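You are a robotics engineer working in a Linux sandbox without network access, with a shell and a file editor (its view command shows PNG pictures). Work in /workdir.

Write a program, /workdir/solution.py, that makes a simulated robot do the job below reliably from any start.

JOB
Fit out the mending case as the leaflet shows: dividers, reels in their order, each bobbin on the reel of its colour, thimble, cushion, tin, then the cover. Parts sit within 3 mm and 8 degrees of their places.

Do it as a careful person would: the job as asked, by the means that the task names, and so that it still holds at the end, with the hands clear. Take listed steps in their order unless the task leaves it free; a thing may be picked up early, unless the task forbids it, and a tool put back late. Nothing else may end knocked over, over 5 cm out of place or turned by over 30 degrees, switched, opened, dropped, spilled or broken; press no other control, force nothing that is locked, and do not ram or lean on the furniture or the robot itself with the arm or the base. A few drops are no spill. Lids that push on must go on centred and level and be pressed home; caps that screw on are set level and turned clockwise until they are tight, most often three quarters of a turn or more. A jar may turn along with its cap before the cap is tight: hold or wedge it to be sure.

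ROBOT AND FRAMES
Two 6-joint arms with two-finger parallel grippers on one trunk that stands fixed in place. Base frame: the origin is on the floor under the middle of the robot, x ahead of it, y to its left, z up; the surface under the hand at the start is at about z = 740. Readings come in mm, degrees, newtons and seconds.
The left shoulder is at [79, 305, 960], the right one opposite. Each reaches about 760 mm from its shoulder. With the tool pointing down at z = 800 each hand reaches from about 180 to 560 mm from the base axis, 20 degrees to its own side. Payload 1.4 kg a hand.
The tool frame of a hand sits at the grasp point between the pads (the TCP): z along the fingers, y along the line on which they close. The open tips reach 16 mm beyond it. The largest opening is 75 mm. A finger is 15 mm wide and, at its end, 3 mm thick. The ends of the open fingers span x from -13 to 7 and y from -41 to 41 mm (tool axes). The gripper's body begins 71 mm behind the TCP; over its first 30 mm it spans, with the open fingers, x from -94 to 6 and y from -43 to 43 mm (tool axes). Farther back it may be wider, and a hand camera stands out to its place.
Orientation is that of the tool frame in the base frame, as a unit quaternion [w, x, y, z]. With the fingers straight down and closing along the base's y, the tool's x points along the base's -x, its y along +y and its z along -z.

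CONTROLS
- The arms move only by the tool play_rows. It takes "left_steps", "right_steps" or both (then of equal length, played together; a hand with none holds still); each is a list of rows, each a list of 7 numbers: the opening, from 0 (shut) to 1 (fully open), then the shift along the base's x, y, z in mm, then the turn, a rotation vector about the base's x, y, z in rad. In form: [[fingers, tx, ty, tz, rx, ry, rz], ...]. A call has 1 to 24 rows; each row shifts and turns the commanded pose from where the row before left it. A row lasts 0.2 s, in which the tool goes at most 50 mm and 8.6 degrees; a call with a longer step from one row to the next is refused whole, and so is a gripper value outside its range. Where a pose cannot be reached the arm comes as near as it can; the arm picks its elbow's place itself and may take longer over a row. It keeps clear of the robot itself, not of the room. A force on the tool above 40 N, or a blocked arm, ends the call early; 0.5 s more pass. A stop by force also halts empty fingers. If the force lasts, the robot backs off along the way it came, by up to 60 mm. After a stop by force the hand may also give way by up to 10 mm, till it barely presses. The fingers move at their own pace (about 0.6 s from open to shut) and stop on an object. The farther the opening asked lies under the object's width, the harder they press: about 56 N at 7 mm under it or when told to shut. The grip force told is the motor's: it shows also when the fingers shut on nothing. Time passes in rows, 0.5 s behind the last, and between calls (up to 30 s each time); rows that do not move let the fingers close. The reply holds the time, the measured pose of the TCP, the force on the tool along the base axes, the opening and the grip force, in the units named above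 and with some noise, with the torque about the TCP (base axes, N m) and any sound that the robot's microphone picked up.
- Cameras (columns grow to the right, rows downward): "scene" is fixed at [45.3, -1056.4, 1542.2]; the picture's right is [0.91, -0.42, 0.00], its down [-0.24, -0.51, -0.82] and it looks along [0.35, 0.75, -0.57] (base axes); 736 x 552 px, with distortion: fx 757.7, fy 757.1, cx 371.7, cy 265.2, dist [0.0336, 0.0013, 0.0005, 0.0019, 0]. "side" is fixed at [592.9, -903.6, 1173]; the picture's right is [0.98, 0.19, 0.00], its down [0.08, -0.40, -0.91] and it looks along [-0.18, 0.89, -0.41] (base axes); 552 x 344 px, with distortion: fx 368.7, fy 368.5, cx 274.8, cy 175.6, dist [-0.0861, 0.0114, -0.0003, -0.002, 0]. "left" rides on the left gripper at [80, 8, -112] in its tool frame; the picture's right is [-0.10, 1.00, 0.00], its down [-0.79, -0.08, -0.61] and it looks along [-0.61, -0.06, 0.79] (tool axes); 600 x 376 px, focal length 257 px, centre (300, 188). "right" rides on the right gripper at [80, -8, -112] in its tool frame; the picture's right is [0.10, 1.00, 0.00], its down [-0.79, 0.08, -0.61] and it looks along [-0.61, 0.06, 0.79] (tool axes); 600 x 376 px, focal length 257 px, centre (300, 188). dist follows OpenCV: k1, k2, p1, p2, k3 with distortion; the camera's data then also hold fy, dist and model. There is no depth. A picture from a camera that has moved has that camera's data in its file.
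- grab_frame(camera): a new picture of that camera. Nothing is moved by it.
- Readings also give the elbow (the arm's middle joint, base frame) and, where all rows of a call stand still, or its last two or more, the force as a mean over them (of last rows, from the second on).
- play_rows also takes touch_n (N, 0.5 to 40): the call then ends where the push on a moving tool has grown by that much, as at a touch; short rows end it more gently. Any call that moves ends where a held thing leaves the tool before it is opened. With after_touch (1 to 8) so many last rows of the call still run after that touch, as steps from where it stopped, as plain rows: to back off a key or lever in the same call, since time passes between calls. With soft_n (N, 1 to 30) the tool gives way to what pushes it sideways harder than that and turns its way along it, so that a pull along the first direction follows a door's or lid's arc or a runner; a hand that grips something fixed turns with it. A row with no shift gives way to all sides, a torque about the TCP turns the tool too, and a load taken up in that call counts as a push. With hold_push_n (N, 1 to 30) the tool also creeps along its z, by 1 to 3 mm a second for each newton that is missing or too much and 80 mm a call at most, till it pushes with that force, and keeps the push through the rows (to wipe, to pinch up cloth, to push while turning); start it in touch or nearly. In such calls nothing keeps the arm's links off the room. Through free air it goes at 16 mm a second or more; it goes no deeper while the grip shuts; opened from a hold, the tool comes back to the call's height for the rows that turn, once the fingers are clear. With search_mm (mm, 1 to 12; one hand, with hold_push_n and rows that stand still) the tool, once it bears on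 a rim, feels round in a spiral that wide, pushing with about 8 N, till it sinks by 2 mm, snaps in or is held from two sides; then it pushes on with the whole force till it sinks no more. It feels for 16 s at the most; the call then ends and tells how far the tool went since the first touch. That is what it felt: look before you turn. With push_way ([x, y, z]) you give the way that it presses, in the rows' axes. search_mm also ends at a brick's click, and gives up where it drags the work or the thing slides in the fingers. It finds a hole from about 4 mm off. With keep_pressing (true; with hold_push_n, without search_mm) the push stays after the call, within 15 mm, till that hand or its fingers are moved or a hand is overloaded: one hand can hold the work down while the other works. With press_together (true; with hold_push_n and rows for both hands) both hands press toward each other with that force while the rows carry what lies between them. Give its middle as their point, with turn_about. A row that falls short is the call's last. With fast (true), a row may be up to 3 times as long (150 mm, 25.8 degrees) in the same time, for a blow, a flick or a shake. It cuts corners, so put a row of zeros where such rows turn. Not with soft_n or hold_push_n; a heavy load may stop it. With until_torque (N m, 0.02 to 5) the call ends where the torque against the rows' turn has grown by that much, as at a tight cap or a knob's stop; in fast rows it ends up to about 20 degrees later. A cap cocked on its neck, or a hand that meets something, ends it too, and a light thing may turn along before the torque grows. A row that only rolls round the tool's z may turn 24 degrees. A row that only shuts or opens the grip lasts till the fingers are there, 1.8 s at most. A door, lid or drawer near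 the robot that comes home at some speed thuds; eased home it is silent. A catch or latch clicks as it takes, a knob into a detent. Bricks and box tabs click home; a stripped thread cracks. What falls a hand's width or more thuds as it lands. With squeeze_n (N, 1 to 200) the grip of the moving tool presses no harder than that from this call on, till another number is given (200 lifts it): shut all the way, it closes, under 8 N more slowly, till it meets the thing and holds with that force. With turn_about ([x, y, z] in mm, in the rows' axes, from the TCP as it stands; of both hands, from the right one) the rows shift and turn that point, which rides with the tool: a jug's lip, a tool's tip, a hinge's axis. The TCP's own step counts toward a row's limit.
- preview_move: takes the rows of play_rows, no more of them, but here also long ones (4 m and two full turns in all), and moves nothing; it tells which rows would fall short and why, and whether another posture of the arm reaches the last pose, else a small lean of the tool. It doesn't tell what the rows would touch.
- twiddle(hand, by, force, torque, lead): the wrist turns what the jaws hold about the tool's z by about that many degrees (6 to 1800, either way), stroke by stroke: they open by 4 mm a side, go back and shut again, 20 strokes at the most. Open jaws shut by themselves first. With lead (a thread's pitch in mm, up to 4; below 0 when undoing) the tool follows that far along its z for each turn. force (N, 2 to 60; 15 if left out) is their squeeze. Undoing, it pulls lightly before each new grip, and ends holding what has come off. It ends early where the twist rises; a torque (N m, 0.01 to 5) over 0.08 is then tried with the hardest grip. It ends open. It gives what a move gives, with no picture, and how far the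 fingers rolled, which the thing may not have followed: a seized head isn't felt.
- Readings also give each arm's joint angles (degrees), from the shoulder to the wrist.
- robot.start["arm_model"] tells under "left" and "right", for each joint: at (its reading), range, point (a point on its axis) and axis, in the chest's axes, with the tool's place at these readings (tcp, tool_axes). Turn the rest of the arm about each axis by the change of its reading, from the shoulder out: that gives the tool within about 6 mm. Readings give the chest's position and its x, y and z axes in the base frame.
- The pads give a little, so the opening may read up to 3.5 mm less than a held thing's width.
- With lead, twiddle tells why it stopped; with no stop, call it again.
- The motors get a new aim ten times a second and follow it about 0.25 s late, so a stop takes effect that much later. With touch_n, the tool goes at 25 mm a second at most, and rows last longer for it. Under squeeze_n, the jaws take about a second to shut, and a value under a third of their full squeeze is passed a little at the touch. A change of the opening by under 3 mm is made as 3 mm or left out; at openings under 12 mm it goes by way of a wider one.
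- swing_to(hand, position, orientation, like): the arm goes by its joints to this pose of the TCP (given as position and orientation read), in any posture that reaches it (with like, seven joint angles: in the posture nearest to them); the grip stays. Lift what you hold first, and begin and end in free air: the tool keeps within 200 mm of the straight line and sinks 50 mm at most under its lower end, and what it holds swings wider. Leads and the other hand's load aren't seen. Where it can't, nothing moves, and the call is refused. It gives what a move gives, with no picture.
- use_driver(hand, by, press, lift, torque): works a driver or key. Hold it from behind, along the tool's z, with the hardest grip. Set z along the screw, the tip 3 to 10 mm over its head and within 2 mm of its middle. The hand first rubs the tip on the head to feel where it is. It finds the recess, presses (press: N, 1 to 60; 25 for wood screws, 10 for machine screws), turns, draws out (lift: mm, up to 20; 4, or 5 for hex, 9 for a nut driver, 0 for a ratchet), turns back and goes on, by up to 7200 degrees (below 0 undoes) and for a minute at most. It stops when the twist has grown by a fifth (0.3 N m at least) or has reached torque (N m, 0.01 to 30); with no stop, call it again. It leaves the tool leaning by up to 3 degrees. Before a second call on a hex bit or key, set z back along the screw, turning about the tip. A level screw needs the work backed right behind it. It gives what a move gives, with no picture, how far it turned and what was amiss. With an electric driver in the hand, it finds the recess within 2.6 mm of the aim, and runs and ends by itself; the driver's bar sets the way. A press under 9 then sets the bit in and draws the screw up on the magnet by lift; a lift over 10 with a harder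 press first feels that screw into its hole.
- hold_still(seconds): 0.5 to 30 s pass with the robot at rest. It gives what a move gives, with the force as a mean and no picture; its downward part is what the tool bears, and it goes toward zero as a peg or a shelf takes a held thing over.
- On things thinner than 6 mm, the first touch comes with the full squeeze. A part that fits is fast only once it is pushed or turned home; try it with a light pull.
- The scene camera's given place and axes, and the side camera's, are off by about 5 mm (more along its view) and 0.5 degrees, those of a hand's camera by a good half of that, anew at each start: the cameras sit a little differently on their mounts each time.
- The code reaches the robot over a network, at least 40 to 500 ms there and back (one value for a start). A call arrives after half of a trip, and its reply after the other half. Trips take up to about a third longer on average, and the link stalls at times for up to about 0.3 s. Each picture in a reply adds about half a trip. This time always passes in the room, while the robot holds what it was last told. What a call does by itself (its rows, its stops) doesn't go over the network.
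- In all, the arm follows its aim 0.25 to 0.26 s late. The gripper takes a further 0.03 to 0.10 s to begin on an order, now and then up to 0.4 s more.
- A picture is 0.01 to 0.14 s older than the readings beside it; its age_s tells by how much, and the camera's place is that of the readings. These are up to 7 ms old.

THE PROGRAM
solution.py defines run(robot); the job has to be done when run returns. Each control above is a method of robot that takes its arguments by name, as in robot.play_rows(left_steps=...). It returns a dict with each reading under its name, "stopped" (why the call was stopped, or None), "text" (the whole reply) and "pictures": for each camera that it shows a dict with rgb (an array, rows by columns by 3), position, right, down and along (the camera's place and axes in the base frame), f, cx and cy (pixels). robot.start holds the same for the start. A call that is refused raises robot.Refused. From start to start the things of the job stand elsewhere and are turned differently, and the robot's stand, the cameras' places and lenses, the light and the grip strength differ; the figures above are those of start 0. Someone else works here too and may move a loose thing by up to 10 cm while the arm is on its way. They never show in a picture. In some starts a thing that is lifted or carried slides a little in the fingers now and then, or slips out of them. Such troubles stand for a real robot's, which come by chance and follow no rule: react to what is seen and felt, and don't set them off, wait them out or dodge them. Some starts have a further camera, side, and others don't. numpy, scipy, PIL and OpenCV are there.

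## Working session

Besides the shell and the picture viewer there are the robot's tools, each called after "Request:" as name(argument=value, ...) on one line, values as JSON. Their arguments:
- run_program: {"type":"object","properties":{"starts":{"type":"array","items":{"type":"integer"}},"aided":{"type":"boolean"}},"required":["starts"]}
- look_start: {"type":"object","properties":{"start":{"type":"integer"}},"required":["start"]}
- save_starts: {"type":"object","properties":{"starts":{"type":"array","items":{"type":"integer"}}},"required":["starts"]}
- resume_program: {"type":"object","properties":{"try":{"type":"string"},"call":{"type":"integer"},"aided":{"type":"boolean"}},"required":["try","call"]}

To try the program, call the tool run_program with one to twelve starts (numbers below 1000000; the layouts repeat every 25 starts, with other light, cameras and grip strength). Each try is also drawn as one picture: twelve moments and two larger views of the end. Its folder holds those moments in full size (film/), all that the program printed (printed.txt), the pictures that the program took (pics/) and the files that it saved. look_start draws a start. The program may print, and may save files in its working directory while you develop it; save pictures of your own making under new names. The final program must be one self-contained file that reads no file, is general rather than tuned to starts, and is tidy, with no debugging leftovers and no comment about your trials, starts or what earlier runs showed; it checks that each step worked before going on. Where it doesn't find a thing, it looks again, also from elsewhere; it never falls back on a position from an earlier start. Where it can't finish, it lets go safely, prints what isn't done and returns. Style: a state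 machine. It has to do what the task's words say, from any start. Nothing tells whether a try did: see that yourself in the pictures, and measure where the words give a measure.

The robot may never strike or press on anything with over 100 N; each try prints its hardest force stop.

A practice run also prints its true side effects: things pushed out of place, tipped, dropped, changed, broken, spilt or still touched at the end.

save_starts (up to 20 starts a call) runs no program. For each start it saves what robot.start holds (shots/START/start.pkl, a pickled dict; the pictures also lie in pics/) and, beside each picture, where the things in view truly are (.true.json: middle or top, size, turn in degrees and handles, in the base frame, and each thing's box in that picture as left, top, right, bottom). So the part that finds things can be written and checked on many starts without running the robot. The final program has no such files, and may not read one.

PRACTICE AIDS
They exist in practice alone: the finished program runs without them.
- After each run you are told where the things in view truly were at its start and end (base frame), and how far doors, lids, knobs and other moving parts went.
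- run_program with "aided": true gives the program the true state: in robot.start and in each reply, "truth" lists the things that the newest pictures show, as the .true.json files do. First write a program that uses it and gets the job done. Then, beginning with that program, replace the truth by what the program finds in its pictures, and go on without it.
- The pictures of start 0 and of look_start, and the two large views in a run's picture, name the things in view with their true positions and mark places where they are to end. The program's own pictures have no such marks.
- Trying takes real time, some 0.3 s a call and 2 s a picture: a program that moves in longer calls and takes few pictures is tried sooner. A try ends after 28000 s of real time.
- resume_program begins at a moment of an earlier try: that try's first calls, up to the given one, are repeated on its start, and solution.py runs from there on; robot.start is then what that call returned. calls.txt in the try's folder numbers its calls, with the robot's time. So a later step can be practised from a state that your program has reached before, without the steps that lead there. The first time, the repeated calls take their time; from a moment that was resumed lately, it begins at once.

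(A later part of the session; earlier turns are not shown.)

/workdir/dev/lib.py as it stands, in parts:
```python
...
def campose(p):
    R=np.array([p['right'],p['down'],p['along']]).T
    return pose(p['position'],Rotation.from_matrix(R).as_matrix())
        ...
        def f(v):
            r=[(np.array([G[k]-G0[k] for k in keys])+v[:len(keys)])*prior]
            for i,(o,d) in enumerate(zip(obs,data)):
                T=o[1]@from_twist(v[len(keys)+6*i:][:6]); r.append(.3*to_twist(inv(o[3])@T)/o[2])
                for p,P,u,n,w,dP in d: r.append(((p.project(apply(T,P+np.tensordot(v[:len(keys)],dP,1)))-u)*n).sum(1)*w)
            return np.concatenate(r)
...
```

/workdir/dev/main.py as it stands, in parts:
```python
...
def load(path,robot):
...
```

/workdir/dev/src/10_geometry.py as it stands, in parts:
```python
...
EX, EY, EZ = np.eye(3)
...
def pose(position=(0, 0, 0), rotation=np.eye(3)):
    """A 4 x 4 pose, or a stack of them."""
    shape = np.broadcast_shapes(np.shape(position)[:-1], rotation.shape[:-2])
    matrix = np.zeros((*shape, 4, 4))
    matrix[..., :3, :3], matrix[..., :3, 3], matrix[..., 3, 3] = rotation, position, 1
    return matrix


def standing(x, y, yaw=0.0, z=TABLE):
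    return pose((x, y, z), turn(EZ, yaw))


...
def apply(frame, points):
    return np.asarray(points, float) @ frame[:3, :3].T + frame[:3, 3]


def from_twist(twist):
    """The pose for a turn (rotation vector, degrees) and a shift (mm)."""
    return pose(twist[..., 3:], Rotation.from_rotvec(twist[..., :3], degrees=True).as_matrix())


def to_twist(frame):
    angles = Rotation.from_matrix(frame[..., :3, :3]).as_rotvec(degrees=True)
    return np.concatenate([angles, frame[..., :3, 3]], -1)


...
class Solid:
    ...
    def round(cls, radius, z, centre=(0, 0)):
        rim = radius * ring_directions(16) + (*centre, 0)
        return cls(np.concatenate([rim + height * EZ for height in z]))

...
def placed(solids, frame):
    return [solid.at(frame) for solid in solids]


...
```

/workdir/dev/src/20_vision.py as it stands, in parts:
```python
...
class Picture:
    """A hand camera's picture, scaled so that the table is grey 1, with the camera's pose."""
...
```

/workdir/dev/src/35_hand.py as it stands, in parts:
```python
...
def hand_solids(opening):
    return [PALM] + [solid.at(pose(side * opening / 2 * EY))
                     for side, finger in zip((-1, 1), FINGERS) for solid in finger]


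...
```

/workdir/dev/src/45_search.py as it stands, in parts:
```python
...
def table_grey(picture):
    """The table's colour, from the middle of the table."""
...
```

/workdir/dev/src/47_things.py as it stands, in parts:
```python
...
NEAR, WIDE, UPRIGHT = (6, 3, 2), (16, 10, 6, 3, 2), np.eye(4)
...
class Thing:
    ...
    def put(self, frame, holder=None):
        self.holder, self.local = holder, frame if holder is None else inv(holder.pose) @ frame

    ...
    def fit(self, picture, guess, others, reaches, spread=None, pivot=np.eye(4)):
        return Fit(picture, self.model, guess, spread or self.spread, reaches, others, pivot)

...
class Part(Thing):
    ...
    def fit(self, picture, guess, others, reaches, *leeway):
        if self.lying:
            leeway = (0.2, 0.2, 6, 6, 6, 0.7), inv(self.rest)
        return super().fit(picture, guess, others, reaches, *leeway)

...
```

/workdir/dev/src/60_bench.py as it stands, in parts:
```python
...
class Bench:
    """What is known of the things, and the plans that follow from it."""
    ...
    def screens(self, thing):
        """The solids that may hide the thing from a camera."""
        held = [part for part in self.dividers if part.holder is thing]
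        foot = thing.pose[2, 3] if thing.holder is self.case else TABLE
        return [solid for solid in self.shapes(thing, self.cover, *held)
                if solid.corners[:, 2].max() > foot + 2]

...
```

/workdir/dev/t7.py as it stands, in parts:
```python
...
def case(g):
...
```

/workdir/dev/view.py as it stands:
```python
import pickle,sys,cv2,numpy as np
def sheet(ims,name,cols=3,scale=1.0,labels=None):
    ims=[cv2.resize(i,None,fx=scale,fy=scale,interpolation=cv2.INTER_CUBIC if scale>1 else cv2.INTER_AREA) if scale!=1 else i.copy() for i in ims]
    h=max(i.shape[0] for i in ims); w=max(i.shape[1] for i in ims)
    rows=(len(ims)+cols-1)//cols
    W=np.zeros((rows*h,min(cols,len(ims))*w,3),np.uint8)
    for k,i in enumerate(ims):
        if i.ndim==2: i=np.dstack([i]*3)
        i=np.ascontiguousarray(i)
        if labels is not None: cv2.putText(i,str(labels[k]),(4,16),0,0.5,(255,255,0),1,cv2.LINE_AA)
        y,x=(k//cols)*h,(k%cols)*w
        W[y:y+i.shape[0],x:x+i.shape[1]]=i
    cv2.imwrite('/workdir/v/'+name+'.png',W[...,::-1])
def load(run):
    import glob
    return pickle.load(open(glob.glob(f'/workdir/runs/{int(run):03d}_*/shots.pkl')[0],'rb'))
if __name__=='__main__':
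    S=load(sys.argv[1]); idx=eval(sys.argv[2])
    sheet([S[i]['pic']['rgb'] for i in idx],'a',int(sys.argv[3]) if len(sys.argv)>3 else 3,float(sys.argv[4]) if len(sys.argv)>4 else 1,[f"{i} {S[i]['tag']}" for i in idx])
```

Request:
run_program(starts=[125,126,127,128,129,130,131,132,133,134])

```text
start 125: the program ran to its end; ended at 988 s after 772 calls; force stops 0; side effects: none; picture: runs/043_start125/film.png
truly, at the start (base frame, mm): mending case middle [566.0, -50.0, 771.0], turned 179.0 degrees; long divider middle [477.0, 298.0, 758.0], turned -75.0 degrees; short divider middle [361.0, 267.0, 758.0], turned -75.0 degrees; short divider middle [400.0, 278.0, 758.0], turned -75.0 degrees; short divider middle [438.0, 288.0, 758.0], turned -75.0 degrees; red cotton reel middle [512.0, -197.0, 759.0], turned -4.0 degrees; red bobbin middle [376.0, -409.0, 746.0], turned -168.0 degrees; blue cotton reel middle [404.0, -191.0, 759.0], turned -91.0 degrees; blue bobbin middle [685.0, -167.0, 746.0], turned -36.0 degrees; green cotton reel middle [616.0, -411.0, 759.0], turned -46.0 degrees; green bobbin middle [365.0, -265.0, 746.0], turned -102.0 degrees; black cotton reel middle [427.0, -440.0, 759.0], turned 178.0 degrees; black bobbin middle [532.0, -447.0, 746.0], turned 144.0 degrees; thimble middle [354.0, 16.0, 751.0], turned -10.0 degrees; pin cushion middle [514.0, -289.0, 760.0], turned 148.0 degrees; button tin middle [658.0, -272.0, 763.0], turned -113.0 degrees
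truly, at the end (base frame, mm): mending case middle [459.0, -19.0, 771.0], turned 178.0 degrees; long divider middle [459.0, -19.0, 760.0], turned -1.0 degrees; short divider middle [399.0, -18.0, 760.0], turned -92.0 degrees; short divider middle [459.0, -19.0, 760.0], turned -91.0 degrees; short divider middle [519.0, -21.0, 760.0], turned -91.0 degrees; red cotton reel middle [548.0, -55.0, 767.0], turned -21.0 degrees; red bobbin middle [549.0, -54.0, 792.0], turned -132.0 degrees; blue cotton reel middle [488.0, -53.0, 767.0], turned -78.0 degrees; blue bobbin middle [489.0, -53.0, 792.0], turned -25.0 degrees; green cotton reel middle [429.0, -51.0, 767.0], turned -25.0 degrees; green bobbin middle [429.0, -51.0, 792.0], turned -74.0 degrees; black cotton reel middle [369.0, -50.0, 767.0], turned -138.0 degrees; black bobbin middle [369.0, -50.0, 792.0], turned -157.0 degrees; thimble middle [550.0, 11.0, 772.0], turned 1.0 degrees; pin cushion middle [491.0, 13.0, 768.0], turned 175.0 degrees; button tin middle [431.0, 14.0, 771.0], turned -89.0 degrees
in place: long divider
in place: short divider 1
in place: short divider 2
in place: short divider 3
in place: red reel
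in place: blue reel
in place: green reel
in place: black reel
in place: red bobbin
in place: blue bobbin
in place: green bobbin
in place: black bobbin
in place: thimble
in place: cushion
in place: tin
in place: cover
the case is fitted out

start 126: the program ran to its end; ended at 1161 s after 773 calls; force stops 0; side effects: none; picture: runs/043_start126/film.png
truly, at the start (base frame, mm): mending case middle [492.0, 13.0, 771.0], turned 94.0 degrees; long divider middle [463.0, 334.0, 758.0], turned -91.0 degrees; short divider middle [343.0, 337.0, 758.0], turned -91.0 degrees; short divider middle [383.0, 336.0, 758.0], turned -91.0 degrees; short divider middle [423.0, 335.0, 758.0], turned -91.0 degrees; red cotton reel middle [543.0, -287.0, 759.0], turned 143.0 degrees; red bobbin middle [367.0, -40.0, 746.0], turned 100.0 degrees; blue cotton reel middle [507.0, -173.0, 759.0], turned 11.0 degrees; blue bobbin middle [639.0, -94.0, 746.0], turned 47.0 degrees; green cotton reel middle [537.0, -474.0, 759.0], turned 78.0 degrees; green bobbin middle [584.0, -229.0, 746.0], turned 125.0 degrees; black cotton reel middle [326.0, 46.0, 759.0], turned 79.0 degrees; black bobbin middle [380.0, -150.0, 746.0], turned -154.0 degrees; thimble middle [628.0, -284.0, 751.0], turned 50.0 degrees; pin cushion middle [642.0, -341.0, 760.0], turned 145.0 degrees; button tin middle [538.0, -373.0, 763.0], turned -172.0 degrees
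truly, at the end (base frame, mm): mending case middle [421.0, 31.0, 771.0], turned 94.0 degrees; long divider middle [421.0, 31.0, 760.0], turned 94.0 degrees; short divider middle [418.0, 91.0, 760.0], turned -176.0 degrees; short divider middle [422.0, 31.0, 760.0], turned -176.0 degrees; short divider middle [426.0, -28.0, 760.0], turned -176.0 degrees; red cotton reel middle [394.0, -61.0, 767.0], turned -153.0 degrees; red bobbin middle [395.0, -61.0, 792.0], turned 88.0 degrees; blue cotton reel middle [390.0, -1.0, 767.0], turned 61.0 degrees; blue bobbin middle [391.0, -1.0, 792.0], turned 66.0 degrees; green cotton reel middle [387.0, 59.0, 767.0], turned 159.0 degrees; green bobbin middle [386.0, 59.0, 792.0], turned 172.0 degrees; black cotton reel middle [383.0, 118.0, 767.0], turned 99.0 degrees; black bobbin middle [383.0, 119.0, 792.0], turned -121.0 degrees; thimble middle [460.0, -57.0, 772.0], turned 85.0 degrees; pin cushion middle [457.0, 4.0, 768.0], turned -121.0 degrees; button tin middle [452.0, 63.0, 771.0], turned -92.0 degrees
in place: long divider
in place: short divider 1
in place: short divider 2
in place: short divider 3
in place: red reel
in place: blue reel
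in place: green reel
in place: black reel
in place: red bobbin
in place: blue bobbin
in place: green bobbin
PICK: the black bobbin is not where it was
in place: black bobbin
in place: thimble
in place: cushion
in place: tin
in place: cover
the case is fitted out

start 127: the program ran to its end; ended at 943 s after 786 calls; force stops 0; side effects: none; picture: runs/043_start127/film.png
truly, at the start (base frame, mm): mending case middle [430.0, 22.0, 771.0], turned -91.0 degrees; long divider middle [371.0, 305.0, 758.0], turned -105.0 degrees; short divider middle [255.0, 335.0, 758.0], turned -105.0 degrees; short divider middle [293.0, 325.0, 758.0], turned -105.0 degrees; short divider middle [332.0, 315.0, 758.0], turned -105.0 degrees; red cotton reel middle [318.0, 16.0, 759.0], turned 164.0 degrees; red bobbin middle [286.0, -158.0, 746.0], turned -21.0 degrees; blue cotton reel middle [444.0, -452.0, 759.0], turned -163.0 degrees; blue bobbin middle [530.0, -385.0, 746.0], turned 9.0 degrees; green cotton reel middle [423.0, -195.0, 759.0], turned -142.0 degrees; green bobbin middle [479.0, -173.0, 746.0], turned -44.0 degrees; black cotton reel middle [332.0, -229.0, 759.0], turned -133.0 degrees; black bobbin middle [259.0, 7.0, 746.0], turned -114.0 degrees; thimble middle [275.0, -45.0, 751.0], turned 156.0 degrees; pin cushion middle [268.0, -319.0, 760.0], turned 124.0 degrees; button tin middle [264.0, -471.0, 763.0], turned 172.0 degrees
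truly, at the end (base frame, mm): mending case middle [430.0, 22.0, 771.0], turned -91.0 degrees; long divider middle [430.0, 22.0, 760.0], turned 89.0 degrees; short divider middle [428.0, -38.0, 760.0], turned 179.0 degrees; short divider middle [430.0, 22.0, 760.0], turned 179.0 degrees; short divider middle [431.0, 82.0, 760.0], turned 179.0 degrees; red cotton reel middle [464.0, 111.0, 767.0], turned 131.0 degrees; red bobbin middle [465.0, 110.0, 792.0], turned 5.0 degrees; blue cotton reel middle [464.0, 51.0, 767.0], turned -77.0 degrees; blue bobbin middle [463.0, 51.0, 792.0], turned 66.0 degrees; green cotton reel middle [462.0, -9.0, 767.0], turned -103.0 degrees; green bobbin middle [463.0, -9.0, 792.0], turned -16.0 degrees; black cotton reel middle [461.0, -69.0, 767.0], turned -91.0 degrees; black bobbin middle [461.0, -68.0, 792.0], turned -147.0 degrees; thimble middle [399.0, 112.0, 772.0], turned -177.0 degrees; pin cushion middle [398.0, 53.0, 768.0], turned -148.0 degrees; button tin middle [397.0, -8.0, 771.0], turned -86.0 degrees
in place: long divider
in place: short divider 1
in place: short divider 2
in place: short divider 3
in place: red reel
in place: blue reel
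in place: green reel
in place: black reel
PICK: the red bobbin is not where it was
in place: red bobbin
in place: blue bobbin
in place: green bobbin
in place: black bobbin
in place: thimble
in place: cushion
in place: tin
in place: cover
the case is fitted out

start 128: the program ran to its end; ended at 1076 s after 980 calls; force stops 0; side effects: none; picture: runs/043_start128/film.png
truly, at the start (base frame, mm): mending case middle [503.0, 145.0, 771.0], turned -88.0 degrees; long divider middle [480.0, 460.0, 758.0], turned -56.0 degrees; short divider middle [381.0, 392.0, 758.0], turned -56.0 degrees; short divider middle [414.0, 415.0, 758.0], turned -56.0 degrees; short divider middle [447.0, 437.0, 758.0], turned -56.0 degrees; red cotton reel middle [656.0, 201.0, 759.0], turned -135.0 degrees; red bobbin middle [459.0, -143.0, 746.0], turned 96.0 degrees; blue cotton reel middle [379.0, -199.0, 759.0], turned 79.0 degrees; blue bobbin middle [512.0, -181.0, 746.0], turned -49.0 degrees; green cotton reel middle [458.0, -86.0, 759.0], turned 98.0 degrees; green bobbin middle [646.0, 50.0, 746.0], turned 11.0 degrees; black cotton reel middle [350.0, 68.0, 759.0], turned -74.0 degrees; black bobbin middle [325.0, -133.0, 746.0], turned -98.0 degrees; thimble middle [389.0, 196.0, 751.0], turned -40.0 degrees; pin cushion middle [623.0, -249.0, 760.0], turned -2.0 degrees; button tin middle [341.0, 138.0, 763.0], turned 99.0 degrees
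truly, at the end (base frame, mm): mending case middle [403.0, -5.0, 771.0], turned -73.0 degrees; long divider middle [403.0, -5.0, 760.0], turned -73.0 degrees; short divider middle [420.0, -62.0, 760.0], turned 16.0 degrees; short divider middle [403.0, -4.0, 760.0], turned 17.0 degrees; short divider middle [386.0, 53.0, 760.0], turned 17.0 degrees; red cotton reel middle [409.0, 91.0, 767.0], turned -148.0 degrees; red bobbin middle [409.0, 92.0, 792.0], turned 131.0 degrees; blue cotton reel middle [426.0, 34.0, 767.0], turned 142.0 degrees; blue bobbin middle [426.0, 34.0, 792.0], turned -16.0 degrees; green cotton reel middle [443.0, -24.0, 767.0], turned 145.0 degrees; green bobbin middle [443.0, -23.0, 792.0], turned -17.0 degrees; black cotton reel middle [460.0, -81.0, 767.0], turned -70.0 degrees; black bobbin middle [461.0, -81.0, 792.0], turned -95.0 degrees; thimble middle [346.0, 72.0, 772.0], turned -64.0 degrees; pin cushion middle [363.0, 16.0, 768.0], turned 106.0 degrees; button tin middle [380.0, -42.0, 771.0], turned 132.0 degrees
SEAT: the long divider does not go in
in place: long divider
in place: short divider 1
in place: short divider 2
in place: short divider 3
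in place: red reel
in place: blue reel
in place: green reel
in place: black reel
in place: red bobbin
in place: blue bobbin
in place: green bobbin
in place: black bobbin
in place: thimble
in place: cushion
in place: tin
PICK: the left hand was stopped: stopped in row 2 (left hand): the held thing left the tool; the commanded pose is now the measured one
in place: cover
the case is fitted out

start 129: the program ran to its end; ended at 1045 s after 958 calls; force stops 0; side effects: none; picture: runs/043_start129/film.png
truly, at the start (base frame, mm): mending case middle [665.0, 64.0, 771.0], turned -33.0 degrees; long divider middle [551.0, 340.0, 758.0], turned -98.0 degrees; short divider middle [432.0, 358.0, 758.0], turned -98.0 degrees; short divider middle [472.0, 352.0, 758.0], turned -98.0 degrees; short divider middle [511.0, 346.0, 758.0], turned -98.0 degrees; red cotton reel middle [631.0, -191.0, 759.0], turned -146.0 degrees; red bobbin middle [534.0, -256.0, 746.0], turned -163.0 degrees; blue cotton reel middle [592.0, -301.0, 759.0], turned 93.0 degrees; blue bobbin middle [428.0, -140.0, 746.0], turned 64.0 degrees; green cotton reel middle [453.0, -288.0, 759.0], turned -54.0 degrees; green bobbin middle [699.0, -290.0, 746.0], turned -166.0 degrees; black cotton reel middle [470.0, -38.0, 759.0], turned -165.0 degrees; black bobbin middle [450.0, 102.0, 746.0], turned 116.0 degrees; thimble middle [620.0, -136.0, 751.0], turned -146.0 degrees; pin cushion middle [730.0, -137.0, 760.0], turned -78.0 degrees; button tin middle [507.0, -140.0, 763.0], turned 4.0 degrees
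truly, at the end (base frame, mm): mending case middle [493.0, 41.0, 771.0], turned -77.0 degrees; long divider middle [493.0, 40.0, 760.0], turned 103.0 degrees; short divider middle [507.0, -18.0, 760.0], turned -167.0 degrees; short divider middle [493.0, 41.0, 760.0], turned -167.0 degrees; short divider middle [479.0, 99.0, 760.0], turned -167.0 degrees; red cotton reel middle [505.0, 136.0, 767.0], turned -177.0 degrees; red bobbin middle [505.0, 135.0, 792.0], turned -119.0 degrees; blue cotton reel middle [519.0, 77.0, 767.0], turned 151.0 degrees; blue bobbin middle [519.0, 77.0, 792.0], turned 78.0 degrees; green cotton reel middle [532.0, 18.0, 767.0], turned 19.0 degrees; green bobbin middle [532.0, 19.0, 792.0], turned -137.0 degrees; black cotton reel middle [545.0, -40.0, 767.0], turned -124.0 degrees; black bobbin middle [546.0, -40.0, 792.0], turned 116.0 degrees; thimble middle [441.0, 121.0, 772.0], turned -117.0 degrees; pin cushion middle [455.0, 62.0, 768.0], turned -18.0 degrees; button tin middle [469.0, 4.0, 771.0], turned 63.0 degrees
in place: long divider
in place: short divider 1
in place: short divider 2
in place: short divider 3
in place: red reel
in place: blue reel
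in place: green reel
in place: black reel
in place: red bobbin
in place: blue bobbin
in place: green bobbin
PICK: the black bobbin is not where it was
in place: black bobbin
in place: thimble
in place: cushion
in place: tin
PICK: the left hand does not reach that far
in place: cover
the case is fitted out

start 130: the program ran to its end; ended at 1020 s after 906 calls; force stops 0; side effects: none; picture: runs/043_start130/film.png
truly, at the start (base frame, mm): mending case middle [571.0, 159.0, 771.0], turned -177.0 degrees; long divider middle [473.0, 406.0, 758.0], turned -100.0 degrees; short divider middle [355.0, 428.0, 758.0], turned -100.0 degrees; short divider middle [394.0, 421.0, 758.0], turned -100.0 degrees; short divider middle [434.0, 413.0, 758.0], turned -100.0 degrees; red cotton reel middle [560.0, -190.0, 759.0], turned -5.0 degrees; red bobbin middle [641.0, 19.0, 746.0], turned 60.0 degrees; blue cotton reel middle [442.0, 23.0, 759.0], turned -12.0 degrees; blue bobbin middle [392.0, 91.0, 746.0], turned 102.0 degrees; green cotton reel middle [572.0, -305.0, 759.0], turned -54.0 degrees; green bobbin middle [392.0, -333.0, 746.0], turned -149.0 degrees; black cotton reel middle [392.0, 176.0, 759.0], turned 138.0 degrees; black bobbin middle [529.0, -22.0, 746.0], turned -84.0 degrees; thimble middle [347.0, 227.0, 751.0], turned 128.0 degrees; pin cushion middle [573.0, -103.0, 760.0], turned 110.0 degrees; button tin middle [383.0, -270.0, 763.0], turned 65.0 degrees
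truly, at the end (base frame, mm): mending case middle [408.0, -88.0, 771.0], turned -88.0 degrees; long divider middle [408.0, -88.0, 760.0], turned 92.0 degrees; short divider middle [410.0, -148.0, 760.0], turned -178.0 degrees; short divider middle [408.0, -88.0, 760.0], turned -178.0 degrees; short divider middle [406.0, -28.0, 760.0], turned -178.0 degrees; red cotton reel middle [438.0, 2.0, 767.0], turned 43.0 degrees; red bobbin middle [438.0, 3.0, 792.0], turned 47.0 degrees; blue cotton reel middle [440.0, -57.0, 767.0], turned 7.0 degrees; blue bobbin middle [440.0, -57.0, 792.0], turned 88.0 degrees; green cotton reel middle [442.0, -117.0, 767.0], turned 8.0 degrees; green bobbin middle [441.0, -118.0, 792.0], turned -116.0 degrees; black cotton reel middle [444.0, -178.0, 767.0], turned 122.0 degrees; black bobbin middle [444.0, -178.0, 792.0], turned -97.0 degrees; thimble middle [373.0, 0.0, 772.0], turned 100.0 degrees; pin cushion middle [374.0, -59.0, 768.0], turned 158.0 degrees; button tin middle [376.0, -119.0, 771.0], turned 128.0 degrees
in place: long divider
in place: short divider 1
in place: short divider 2
in place: short divider 3
in place: red reel
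in place: blue reel
in place: green reel
in place: black reel
in place: red bobbin
in place: blue bobbin
in place: green bobbin
in place: black bobbin
in place: thimble
in place: cushion
in place: tin
in place: cover
the case is fitted out

start 131: the program ran to its end; ended at 1073 s after 903 calls; force stops 0; side effects: none; picture: runs/043_start131/film.png
truly, at the start (base frame, mm): mending case middle [534.0, 111.0, 771.0], turned 4.0 degrees; long divider middle [534.0, 323.0, 758.0], turned -110.0 degrees; short divider middle [421.0, 363.0, 758.0], turned -110.0 degrees; short divider middle [458.0, 350.0, 758.0], turned -110.0 degrees; short divider middle [496.0, 336.0, 758.0], turned -110.0 degrees; red cotton reel middle [420.0, -134.0, 759.0], turned -155.0 degrees; red bobbin middle [566.0, -323.0, 746.0], turned -10.0 degrees; blue cotton reel middle [343.0, -93.0, 759.0], turned 60.0 degrees; blue bobbin middle [286.0, -41.0, 746.0], turned -71.0 degrees; green cotton reel middle [617.0, -298.0, 759.0], turned -134.0 degrees; green bobbin middle [475.0, -53.0, 746.0], turned 177.0 degrees; black cotton reel middle [422.0, -72.0, 759.0], turned -88.0 degrees; black bobbin middle [532.0, -201.0, 746.0], turned -96.0 degrees; thimble middle [322.0, 183.0, 751.0], turned -82.0 degrees; pin cushion middle [625.0, -201.0, 760.0], turned -8.0 degrees; button tin middle [355.0, 134.0, 763.0], turned 27.0 degrees
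truly, at the end (base frame, mm): mending case middle [459.0, 59.0, 771.0], turned 3.0 degrees; long divider middle [459.0, 59.0, 760.0], turned -176.0 degrees; short divider middle [519.0, 63.0, 760.0], turned 93.0 degrees; short divider middle [459.0, 59.0, 760.0], turned 94.0 degrees; short divider middle [400.0, 55.0, 760.0], turned 93.0 degrees; red cotton reel middle [368.0, 87.0, 767.0], turned -150.0 degrees; red bobbin middle [368.0, 86.0, 792.0], turned 40.0 degrees; blue cotton reel middle [427.0, 90.0, 767.0], turned 98.0 degrees; blue bobbin middle [427.0, 90.0, 792.0], turned -36.0 degrees; green cotton reel middle [487.0, 93.0, 767.0], turned -83.0 degrees; green bobbin middle [488.0, 93.0, 792.0], turned -162.0 degrees; black cotton reel middle [546.0, 97.0, 767.0], turned -69.0 degrees; black bobbin middle [547.0, 98.0, 792.0], turned -49.0 degrees; thimble middle [372.0, 21.0, 772.0], turned -93.0 degrees; pin cushion middle [432.0, 25.0, 768.0], turned -19.0 degrees; button tin middle [492.0, 28.0, 771.0], turned 32.0 degrees
PICK: the long divider is not where it was
PICK: the long divider is not where it was
in place: long divider
in place: short divider 1
in place: short divider 2
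PICK: the short divider 3 is not where it was
in place: short divider 3
PICK: the red reel is not where it was
in place: red reel
in place: blue reel
in place: green reel
in place: black reel
in place: red bobbin
in place: blue bobbin
in place: green bobbin
in place: black bobbin
in place: thimble
in place: cushion
in place: tin
in place: cover
the case is fitted out

start 132: the program ran to its end; ended at 987 s after 722 calls; force stops 0; side effects: none; picture: runs/043_start132/film.png
truly, at the start (base frame, mm): mending case middle [478.0, 118.0, 771.0], turned -17.0 degrees; long divider middle [395.0, 390.0, 758.0], turned -94.0 degrees; short divider middle [276.0, 398.0, 758.0], turned -94.0 degrees; short divider middle [316.0, 395.0, 758.0], turned -94.0 degrees; short divider middle [356.0, 393.0, 758.0], turned -94.0 degrees; red cotton reel middle [383.0, -280.0, 759.0], turned -137.0 degrees; red bobbin middle [596.0, -223.0, 746.0], turned 158.0 degrees; blue cotton reel middle [355.0, -141.0, 759.0], turned 121.0 degrees; blue bobbin middle [278.0, -19.0, 746.0], turned -128.0 degrees; green cotton reel middle [484.0, -234.0, 759.0], turned -26.0 degrees; green bobbin middle [388.0, -28.0, 746.0], turned 83.0 degrees; black cotton reel middle [495.0, -28.0, 759.0], turned 96.0 degrees; black bobbin middle [572.0, -132.0, 746.0], turned 46.0 degrees; thimble middle [536.0, -266.0, 751.0], turned -28.0 degrees; pin cushion middle [496.0, -131.0, 760.0], turned -44.0 degrees; button tin middle [409.0, -340.0, 763.0], turned -109.0 degrees
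truly, at the end (base frame, mm): mending case middle [392.0, 42.0, 771.0], turned -32.0 degrees; long divider middle [393.0, 42.0, 760.0], turned 148.0 degrees; short divider middle [443.0, 11.0, 760.0], turned 59.0 degrees; short divider middle [392.0, 42.0, 760.0], turned 59.0 degrees; short divider middle [341.0, 74.0, 760.0], turned 59.0 degrees; red cotton reel middle [333.0, 117.0, 767.0], turned -153.0 degrees; red bobbin middle [333.0, 117.0, 792.0], turned -158.0 degrees; blue cotton reel middle [384.0, 85.0, 767.0], turned 150.0 degrees; blue bobbin middle [384.0, 85.0, 792.0], turned -99.0 degrees; green cotton reel middle [435.0, 54.0, 767.0], turned -42.0 degrees; green bobbin middle [435.0, 55.0, 792.0], turned 66.0 degrees; black cotton reel middle [486.0, 23.0, 767.0], turned 79.0 degrees; black bobbin middle [487.0, 23.0, 792.0], turned 75.0 degrees; thimble middle [299.0, 62.0, 772.0], turned 31.0 degrees; pin cushion middle [350.0, 30.0, 768.0], turned -60.0 degrees; button tin middle [400.0, -2.0, 771.0], turned -110.0 degrees
in place: long divider
in place: short divider 1
in place: short divider 2
in place: short divider 3
in place: red reel
in place: blue reel
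in place: green reel
in place: black reel
in place: red bobbin
in place: blue bobbin
in place: green bobbin
in place: black bobbin
in place: thimble
in place: cushion
in place: tin
in place: cover
the case is fitted out

start 133: the program ran to its end; ended at 858 s after 782 calls; force stops 0; side effects: none; picture: runs/043_start133/film.png
truly, at the start (base frame, mm): mending case middle [618.0, 136.0, 771.0], turned 4.0 degrees; long divider middle [506.0, 367.0, 758.0], turned -95.0 degrees; short divider middle [386.0, 378.0, 758.0], turned -95.0 degrees; short divider middle [426.0, 374.0, 758.0], turned -95.0 degrees; short divider middle [466.0, 371.0, 758.0], turned -95.0 degrees; red cotton reel middle [442.0, -112.0, 759.0], turned -23.0 degrees; red bobbin middle [390.0, -263.0, 746.0], turned 155.0 degrees; blue cotton reel middle [408.0, -214.0, 759.0], turned -164.0 degrees; blue bobbin middle [469.0, -309.0, 746.0], turned 57.0 degrees; green cotton reel middle [462.0, -167.0, 759.0], turned -84.0 degrees; green bobbin middle [376.0, 5.0, 746.0], turned 78.0 degrees; black cotton reel middle [545.0, -41.0, 759.0], turned -32.0 degrees; black bobbin middle [658.0, -26.0, 746.0], turned -138.0 degrees; thimble middle [345.0, 166.0, 751.0], turned -174.0 degrees; pin cushion middle [738.0, -173.0, 760.0], turned -85.0 degrees; button tin middle [465.0, 9.0, 763.0], turned -165.0 degrees
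truly, at the end (base frame, mm): mending case middle [465.0, 52.0, 771.0], turned 19.0 degrees; long divider middle [465.0, 52.0, 760.0], turned -161.0 degrees; short divider middle [521.0, 71.0, 760.0], turned 109.0 degrees; short divider middle [464.0, 52.0, 760.0], turned 109.0 degrees; short divider middle [408.0, 32.0, 760.0], turned 109.0 degrees; red cotton reel middle [369.0, 54.0, 767.0], turned 10.0 degrees; red bobbin middle [369.0, 54.0, 792.0], turned -157.0 degrees; blue cotton reel middle [426.0, 73.0, 767.0], turned -131.0 degrees; blue bobbin middle [426.0, 74.0, 792.0], turned 104.0 degrees; green cotton reel middle [483.0, 93.0, 767.0], turned -82.0 degrees; green bobbin middle [482.0, 92.0, 792.0], turned 80.0 degrees; black cotton reel middle [539.0, 113.0, 767.0], turned 1.0 degrees; black bobbin middle [539.0, 112.0, 792.0], turned -115.0 degrees; thimble middle [391.0, -9.0, 772.0], turned 173.0 degrees; pin cushion middle [448.0, 12.0, 768.0], turned -53.0 degrees; button tin middle [504.0, 31.0, 771.0], turned -148.0 degrees
in place: long divider
in place: short divider 1
in place: short divider 2
in place: short divider 3
in place: red reel
in place: blue reel
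in place: green reel
in place: black reel
in place: red bobbin
in place: blue bobbin
in place: green bobbin
in place: black bobbin
in place: thimble
in place: cushion
in place: tin
in place: cover
the case is fitted out

start 134: the program ran to its end; ended at 938 s after 811 calls; force stops 0; side effects: none; picture: runs/043_start134/film.png
truly, at the start (base frame, mm): mending case middle [499.0, 97.0, 771.0], turned 5.0 degrees; long divider middle [433.0, 388.0, 758.0], turned -86.0 degrees; short divider middle [313.0, 380.0, 758.0], turned -86.0 degrees; short divider middle [353.0, 383.0, 758.0], turned -86.0 degrees; short divider middle [393.0, 385.0, 758.0], turned -86.0 degrees; red cotton reel middle [525.0, -192.0, 759.0], turned -134.0 degrees; red bobbin middle [317.0, 69.0, 746.0], turned -170.0 degrees; blue cotton reel middle [373.0, -77.0, 759.0], turned 84.0 degrees; blue bobbin middle [281.0, -332.0, 746.0], turned -178.0 degrees; green cotton reel middle [419.0, -228.0, 759.0], turned -31.0 degrees; green bobbin middle [581.0, -47.0, 746.0], turned -65.0 degrees; black cotton reel middle [481.0, -25.0, 759.0], turned 86.0 degrees; black bobbin middle [518.0, -358.0, 746.0], turned -107.0 degrees; thimble middle [281.0, 245.0, 751.0], turned -106.0 degrees; pin cushion middle [297.0, 141.0, 760.0], turned -145.0 degrees; button tin middle [425.0, -308.0, 763.0], turned 47.0 degrees
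truly, at the end (base frame, mm): mending case middle [411.0, -33.0, 771.0], turned 5.0 degrees; long divider middle [411.0, -33.0, 760.0], turned -175.0 degrees; short divider middle [470.0, -27.0, 760.0], turned 95.0 degrees; short divider middle [411.0, -33.0, 760.0], turned 96.0 degrees; short divider middle [350.0, -38.0, 760.0], turned 95.0 degrees; red cotton reel middle [318.0, -8.0, 767.0], turned -115.0 degrees; red bobbin middle [318.0, -9.0, 792.0], turned -171.0 degrees; blue cotton reel middle [377.0, -3.0, 767.0], turned 90.0 degrees; blue bobbin middle [377.0, -2.0, 792.0], turned -113.0 degrees; green cotton reel middle [437.0, 3.0, 767.0], turned -12.0 degrees; green bobbin middle [438.0, 3.0, 792.0], turned -58.0 degrees; black cotton reel middle [497.0, 9.0, 767.0], turned 58.0 degrees; black bobbin middle [497.0, 8.0, 792.0], turned -56.0 degrees; thimble middle [324.0, -74.0, 772.0], turned -115.0 degrees; pin cushion middle [384.0, -68.0, 768.0], turned -170.0 degrees; button tin middle [443.0, -63.0, 771.0], turned 82.0 degrees
in place: long divider
in place: short divider 1
in place: short divider 2
in place: short divider 3
in place: red reel
in place: blue reel
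in place: green reel
in place: black reel
PICK: the red bobbin is not where it was
in place: red bobbin
in place: blue bobbin
in place: green bobbin
in place: black bobbin
in place: thimble
in place: cushion
in place: tin
in place: cover
the case is fitted out
```

```bash
cd /workdir
cat dev/ends.py; ls runs/043_start128 runs/043_start128/film; ls runs/043_start128/pics | tail -6; ls runs/043_start128/pics | wc -l; df -h /workdir | tail -1
```

```text
import sys,glob,cv2,os
from view import sheet
if os.path.exists('/workdir/v/a.png'): os.remove('/workdir/v/a.png')
run=sys.argv[1]; ds=sorted(glob.glob(f'/workdir/runs/{run}_start*'),key=lambda d:int(d.split('start')[1]))
ims=[];lab=[]
for d in ds:
    fs=sorted((int(os.path.basename(f).split('_')[0]),f) for f in glob.glob(d+'/pics/*.png'))
    ims.append(cv2.imread(fs[-1][1])[:330,90:510,::-1]); lab.append(d.split('start')[1])
sheet(ims,'a',4,0.9,lab); print(lab)
runs/043_start128:
calls.txt
film
film.png
pics
printed.txt
solution.py

runs/043_start128/film:
00_0s.png
01_40s.png
02_77s.png
03_113s.png
04_177s.png
05_251s.png
06_386s.png
07_529s.png
08_690s.png
09_808s.png
10_945s.png
11_1076s.png
985_left.json
985_left.png
989_left.json
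989_left.png
992_left.json
992_left.png
484
/dev/vda        252G   20G   62G  24% /
```

```bash
cd /workdir/dev; python ends.py 043
```

```text
['125', '126', '127', '128', '129', '130', '131', '132', '133', '134']
```

View /workdir/v/a.png

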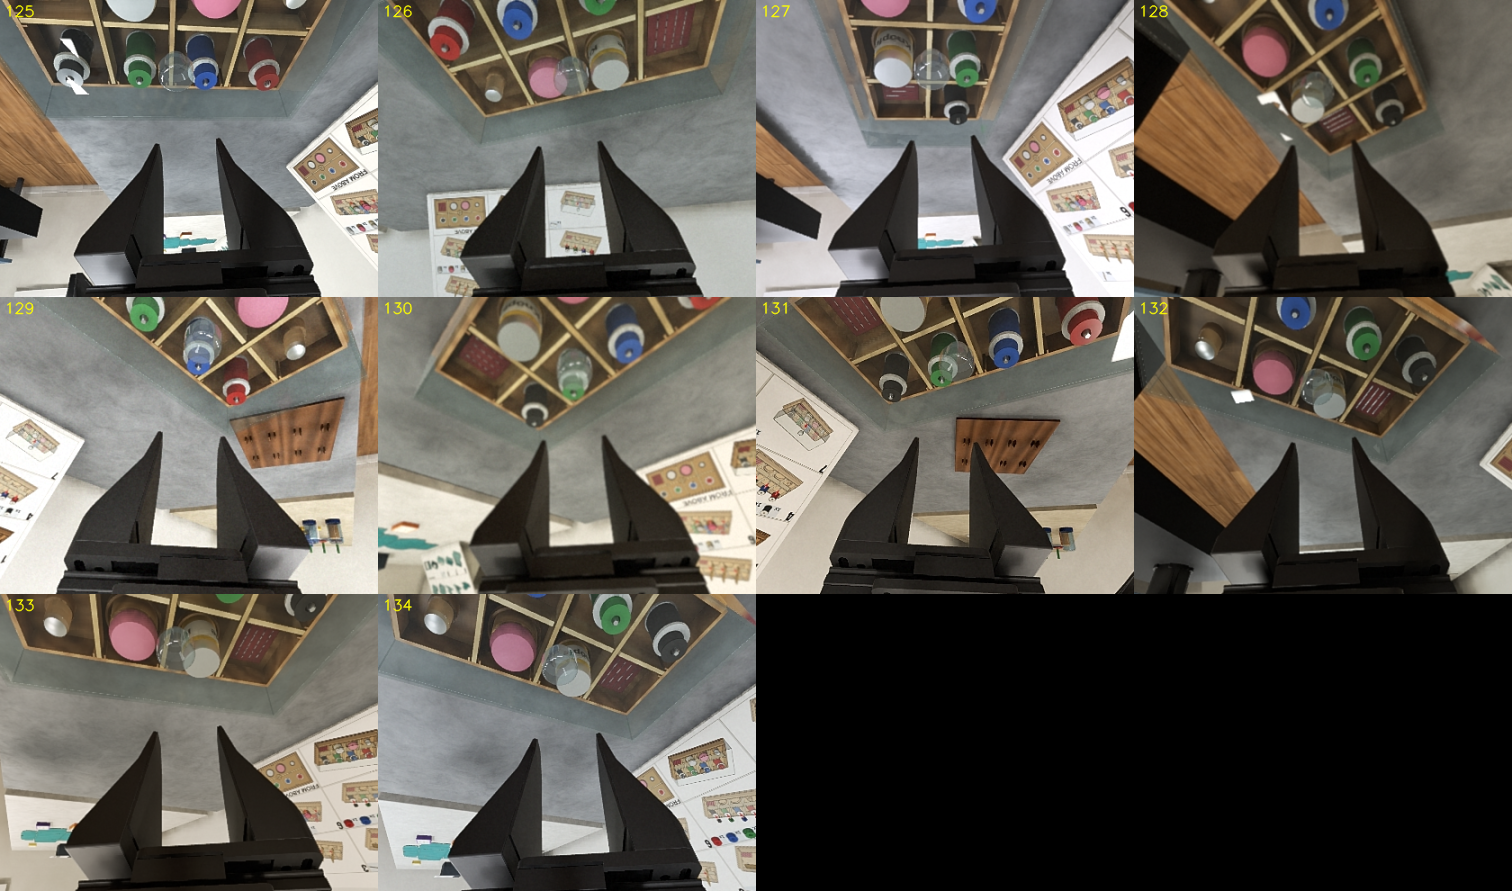

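View /workdir/runs/043_start128/film.png

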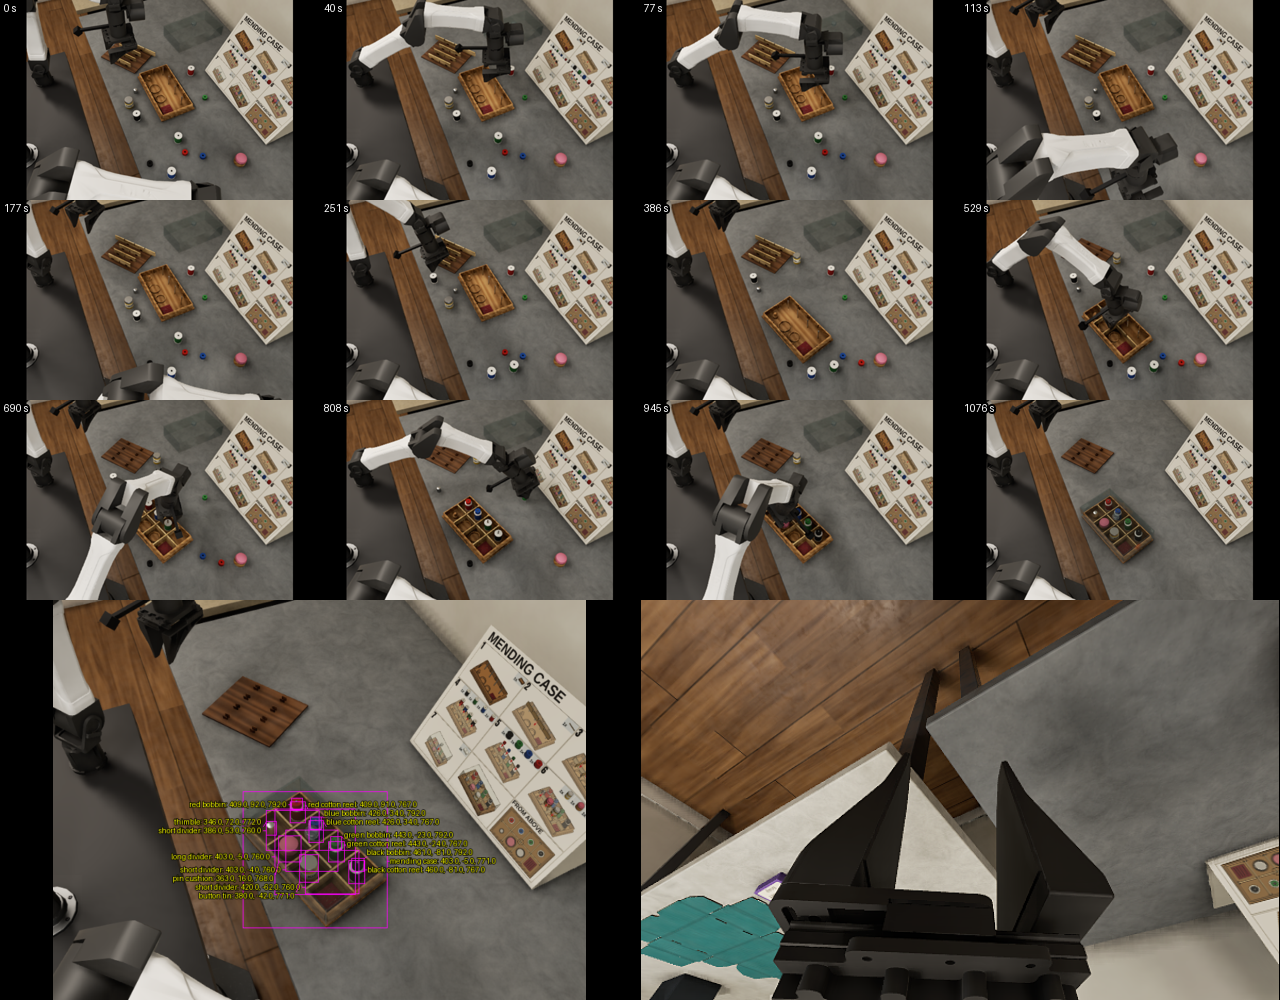

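```bash
cd /workdir/dev; cat ../runs/043_start128/pics/992_left.json | head -c 600; echo; cat > verify.py <<'E'
"""python verify.py RUN : parts against seats from pasted truth (ends/RUN.txt), cover by a loose fit in the last picture"""
from lib import *
import sys,glob,os,json,builtins
pr=builtins.print
SEATS=[(0,0),*[(x,33) for x in (-90,-30,30,90) for _ in 'ab'],(-90,-33),(-30,-33),(30,-33)]
for l in open(f'ends/{sys.argv[1]}.txt'):
    s,cx,cy,yaw,*v=map(float,l.split()); s=int(s); C=standing(cx,cy,yaw); P=np.reshape(v,(-1,2)); worst=''
    if len(P):
        off=norm(apply(inv(C),np.c_[P,np.zeros(len(P))])[:,:2]-SEATS[-len(P):],axis=1); worst=f'worst part {off.max():.1f} mm'
    fs=sorted((int(os.path.basename(f).split('_')[0]),f) for f in glob.glob(f'../runs/{sys.argv[1]}_start{s}/pics/*.png')); f=fs[-1][1]
    d=json.load(open(f[:-4]+'.json')); d['rgb']=cv2.imread(f)[...,::-1].copy(); cam=campose(d); sg=1 if 'left' in f else -1
    ax=np.array([[-.1*sg,1,0],[-.79,-.08*sg,-.61],[-.61,-.06*sg,.79]]).T; tool=cam@inv(pose((80,8*sg,-112),Rotation.from_matrix(ax).as_matrix()))
    early=[g for _,g in fs if ('left' in g)==(sg>0)][2]; e=json.load(open(early[:-4]+'.json')); e['rgb']=cv2.imread(early)[...,::-1].copy()
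    grey=table_grey(Picture(e,campose(e),1.0,[])); pic=Picture(d,cam,grey,placed(hand_solids(30)+hand_solids(45),tool))
    b=Bench([]); b.case.put(C)
    for p in b.parts[:-1]: p.put(C@p.seat,b.case)
    oth=b.screens(b.case); rng=np.random.default_rng(0)
    fits=[b.case.fit(pic,C@from_twist(rng.normal(size=6)*(1.5,1.5,2,10,10,6)),oth,(20,12,8,4,2),(4,4,4,20,20,15)) for _ in range(60)]
    cf=max(fits,key=lambda f:f.merit); b.case.put(cf.pose); cov=b.cover; cov.put(cf.pose@cov.seat,b.case)
    fits=[cov.fit(pic,cov.pose@pose(z*EZ),b.screens(cov),NEAR,(2,2,2,4,4,10)) for z in (0,6,12,22)]; k=max(fits,key=lambda f:f.merit)
    pr(s,worst,f'case {cf.support:.2f} cover {k.support:.2f} turn/shift',to_twist(inv(cov.pose)@k.pose).round(1),flush=True)
E
mkdir -p ends; cat > ends/043.txt <<'E'
125 459 -19 178 548 -55 549 -54 488 -53 489 -53 429 -51 429 -51 369 -50 369 -50 550 11 491 13 431 14
126 421 31 94 394 -61 395 -61 390 -1 391 -1 387 59 386 59 383 118 383 119 460 -57 457 4 452 63
127 430 22 -91 464 111 465 110 464 51 463 51 462 -9 463 -9 461 -69 461 -68 399 112 398 53 397 -8
128 403 -5 -73 409 91 409 92 426 34 426 34 443 -24 443 -23 460 -81 461 -81 346 72 363 16 380 -42
129 493 41 -77 505 136 505 135 519 77 519 77 532 18 532 19 545 -40 546 -40 441 121 455 62 469 4
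130 408 -88 -88 438 2 438 3 440 -57 440 -57 442 -117 441 -118 444 -178 444 -178 373 0 374 -59 376 -119
131 459 59 3 368 87 368 86 427 90 427 90 487 93 488 93 546 97 547 98 372 21 432 25 492 28
132 392 42 -32 333 117 333 117 384 85 384 85 435 54 435 55 486 23 487 23 299 62 350 30 400 -2
133 465 52 19 369 54 369 54 426 73 426 74 483 93 482 92 539 113 539 112 391 -9 448 12 504 31
134 411 -33 5 318 -8 318 -9 377 -3 377 -2 437 3 438 3 497 9 497 8 324 -74 384 -68 443 -63
E
python verify.py 043
```

```text
{"position": [476.4, 221.6, 937.2], "right": [-0.2055, 0.9785, -0.0145], "down": [0.5771, 0.1331, 0.8057], "along": [0.7905, 0.1572, -0.592], "f": 256.8, "cx": 300.0, "cy": 188.0, "age_s": 0.113}
125 worst part 1.6 mm case 0.91 cover 0.87 turn/shift [ 0.4 -0.4  0.1 -1.2 -0.3 -0.5]
126 worst part 1.3 mm case 0.88 cover 0.93 turn/shift [-0.1  0.1 -0.1  0.7  0.6  0.2]
127 worst part 1.5 mm case 0.88 cover 0.91 turn/shift [ 0.   0.3 -0.  -0.8  0.1  0.4]
128 worst part 2.0 mm case 0.77 cover 0.77 turn/shift [-0.1  0.9 -0.8 -1.2  1.7  1.1]Traceback (most recent call last):
  File "/workdir/dev/verify.py", line 14, in <module>
    grey=table_grey(Picture(e,campose(e),1.0,[])); pic=Picture(d,cam,grey,placed(hand_solids(30)+hand_solids(45),tool))
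  File "/workdir/dev/src/45_search.py", line 13, in table_grey
    colours = picture.sample(pixels[None, pixels[:, 1] < 140])[0]
              ~~~~~~~~~~~~~~^^^^^^^^^^^^^^^^^^^^^^^^^^^^^^^^^^
  File "/workdir/dev/src/20_vision.py", line 91, in sample
    return cv2.remap(self.smooth if image is None else image, pixels[..., 0], pixels[..., 1],
           ~~~~~~~~~^^^^^^^^^^^^^^^^^^^^^^^^^^^^^^^^^^^^^^^^^^^^^^^^^^^^^^^^^^^^^^^^^^^^^^^^^
                     cv2.INTER_CUBIC, borderMode=cv2.BORDER_REPLICATE)
                     ^^^^^^^^^^^^^^^^^^^^^^^^^^^^^^^^^^^^^^^^^^^^^^^^^
cv2.error: OpenCV(4.12.0) /io/opencv/modules/imgproc/src/imgwarp.cpp:1703: error: (-215:Assertion failed) !_map1.empty() in function 'remap'
```

```bash
cd /workdir/dev; python - <<'E'
s=open('verify.py').read()
a=s[s.index("    early=["):s.index("pic=Picture(d")]
s=s.replace(a,"""    for early in [g for _,g in fs if ('left' in g)==(sg>0)][2:]:
        e=json.load(open(early[:-4]+'.json')); e['rgb']=cv2.imread(early)[...,::-1].copy()
        try: grey=table_grey(Picture(e,campose(e),1.0,[])); break
        except cv2.error: pass
    """)
open('verify.py','w').write(s)
E
python verify.py 043 2>&1 | grep -v Warn; grep -n "stopped" ../runs/043_start1*/calls.txt | head
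```

```text
125 worst part 1.6 mm case 0.91 cover 0.87 turn/shift [ 0.4 -0.4  0.1 -1.2 -0.3 -0.5]
126 worst part 1.3 mm case 0.88 cover 0.93 turn/shift [-0.1  0.1 -0.1  0.7  0.6  0.2]
127 worst part 1.5 mm case 0.88 cover 0.91 turn/shift [ 0.   0.3 -0.  -0.8  0.1  0.4]
128 worst part 2.0 mm case 0.77 cover 0.77 turn/shift [-0.1  0.9 -0.8 -1.2  1.7  1.1]
129 worst part 1.4 mm case 0.91 cover 0.78 turn/shift [ 0.4 -0.4 -0.1  0.3  0.  -0.6]
130 worst part 1.6 mm case 0.82 cover 0.94 turn/shift [ 0.1 -0.2 -0.2  0.8 -0.5 -0.7]
131 worst part 1.4 mm case 0.89 cover 0.93 turn/shift [ 0.5 -0.2 -0.3  0.5 -0.  -0.1]
132 worst part 1.4 mm case 0.81 cover 0.69 turn/shift [ 0.2  0.4  0.2 -0.   1.7  0.7]
133 worst part 1.2 mm case 0.80 cover 0.90 turn/shift [-0.2  0.2 -0.   0.  -0.1 -0.3]
134 worst part 1.5 mm case 0.80 cover 0.94 turn/shift [-0.4  0.5  0.1  0.3  1.2 -0.4]
```

```bash
cd /workdir
cmp solution.py dev/old/solution_043.py && echo same
```

```text
same
```

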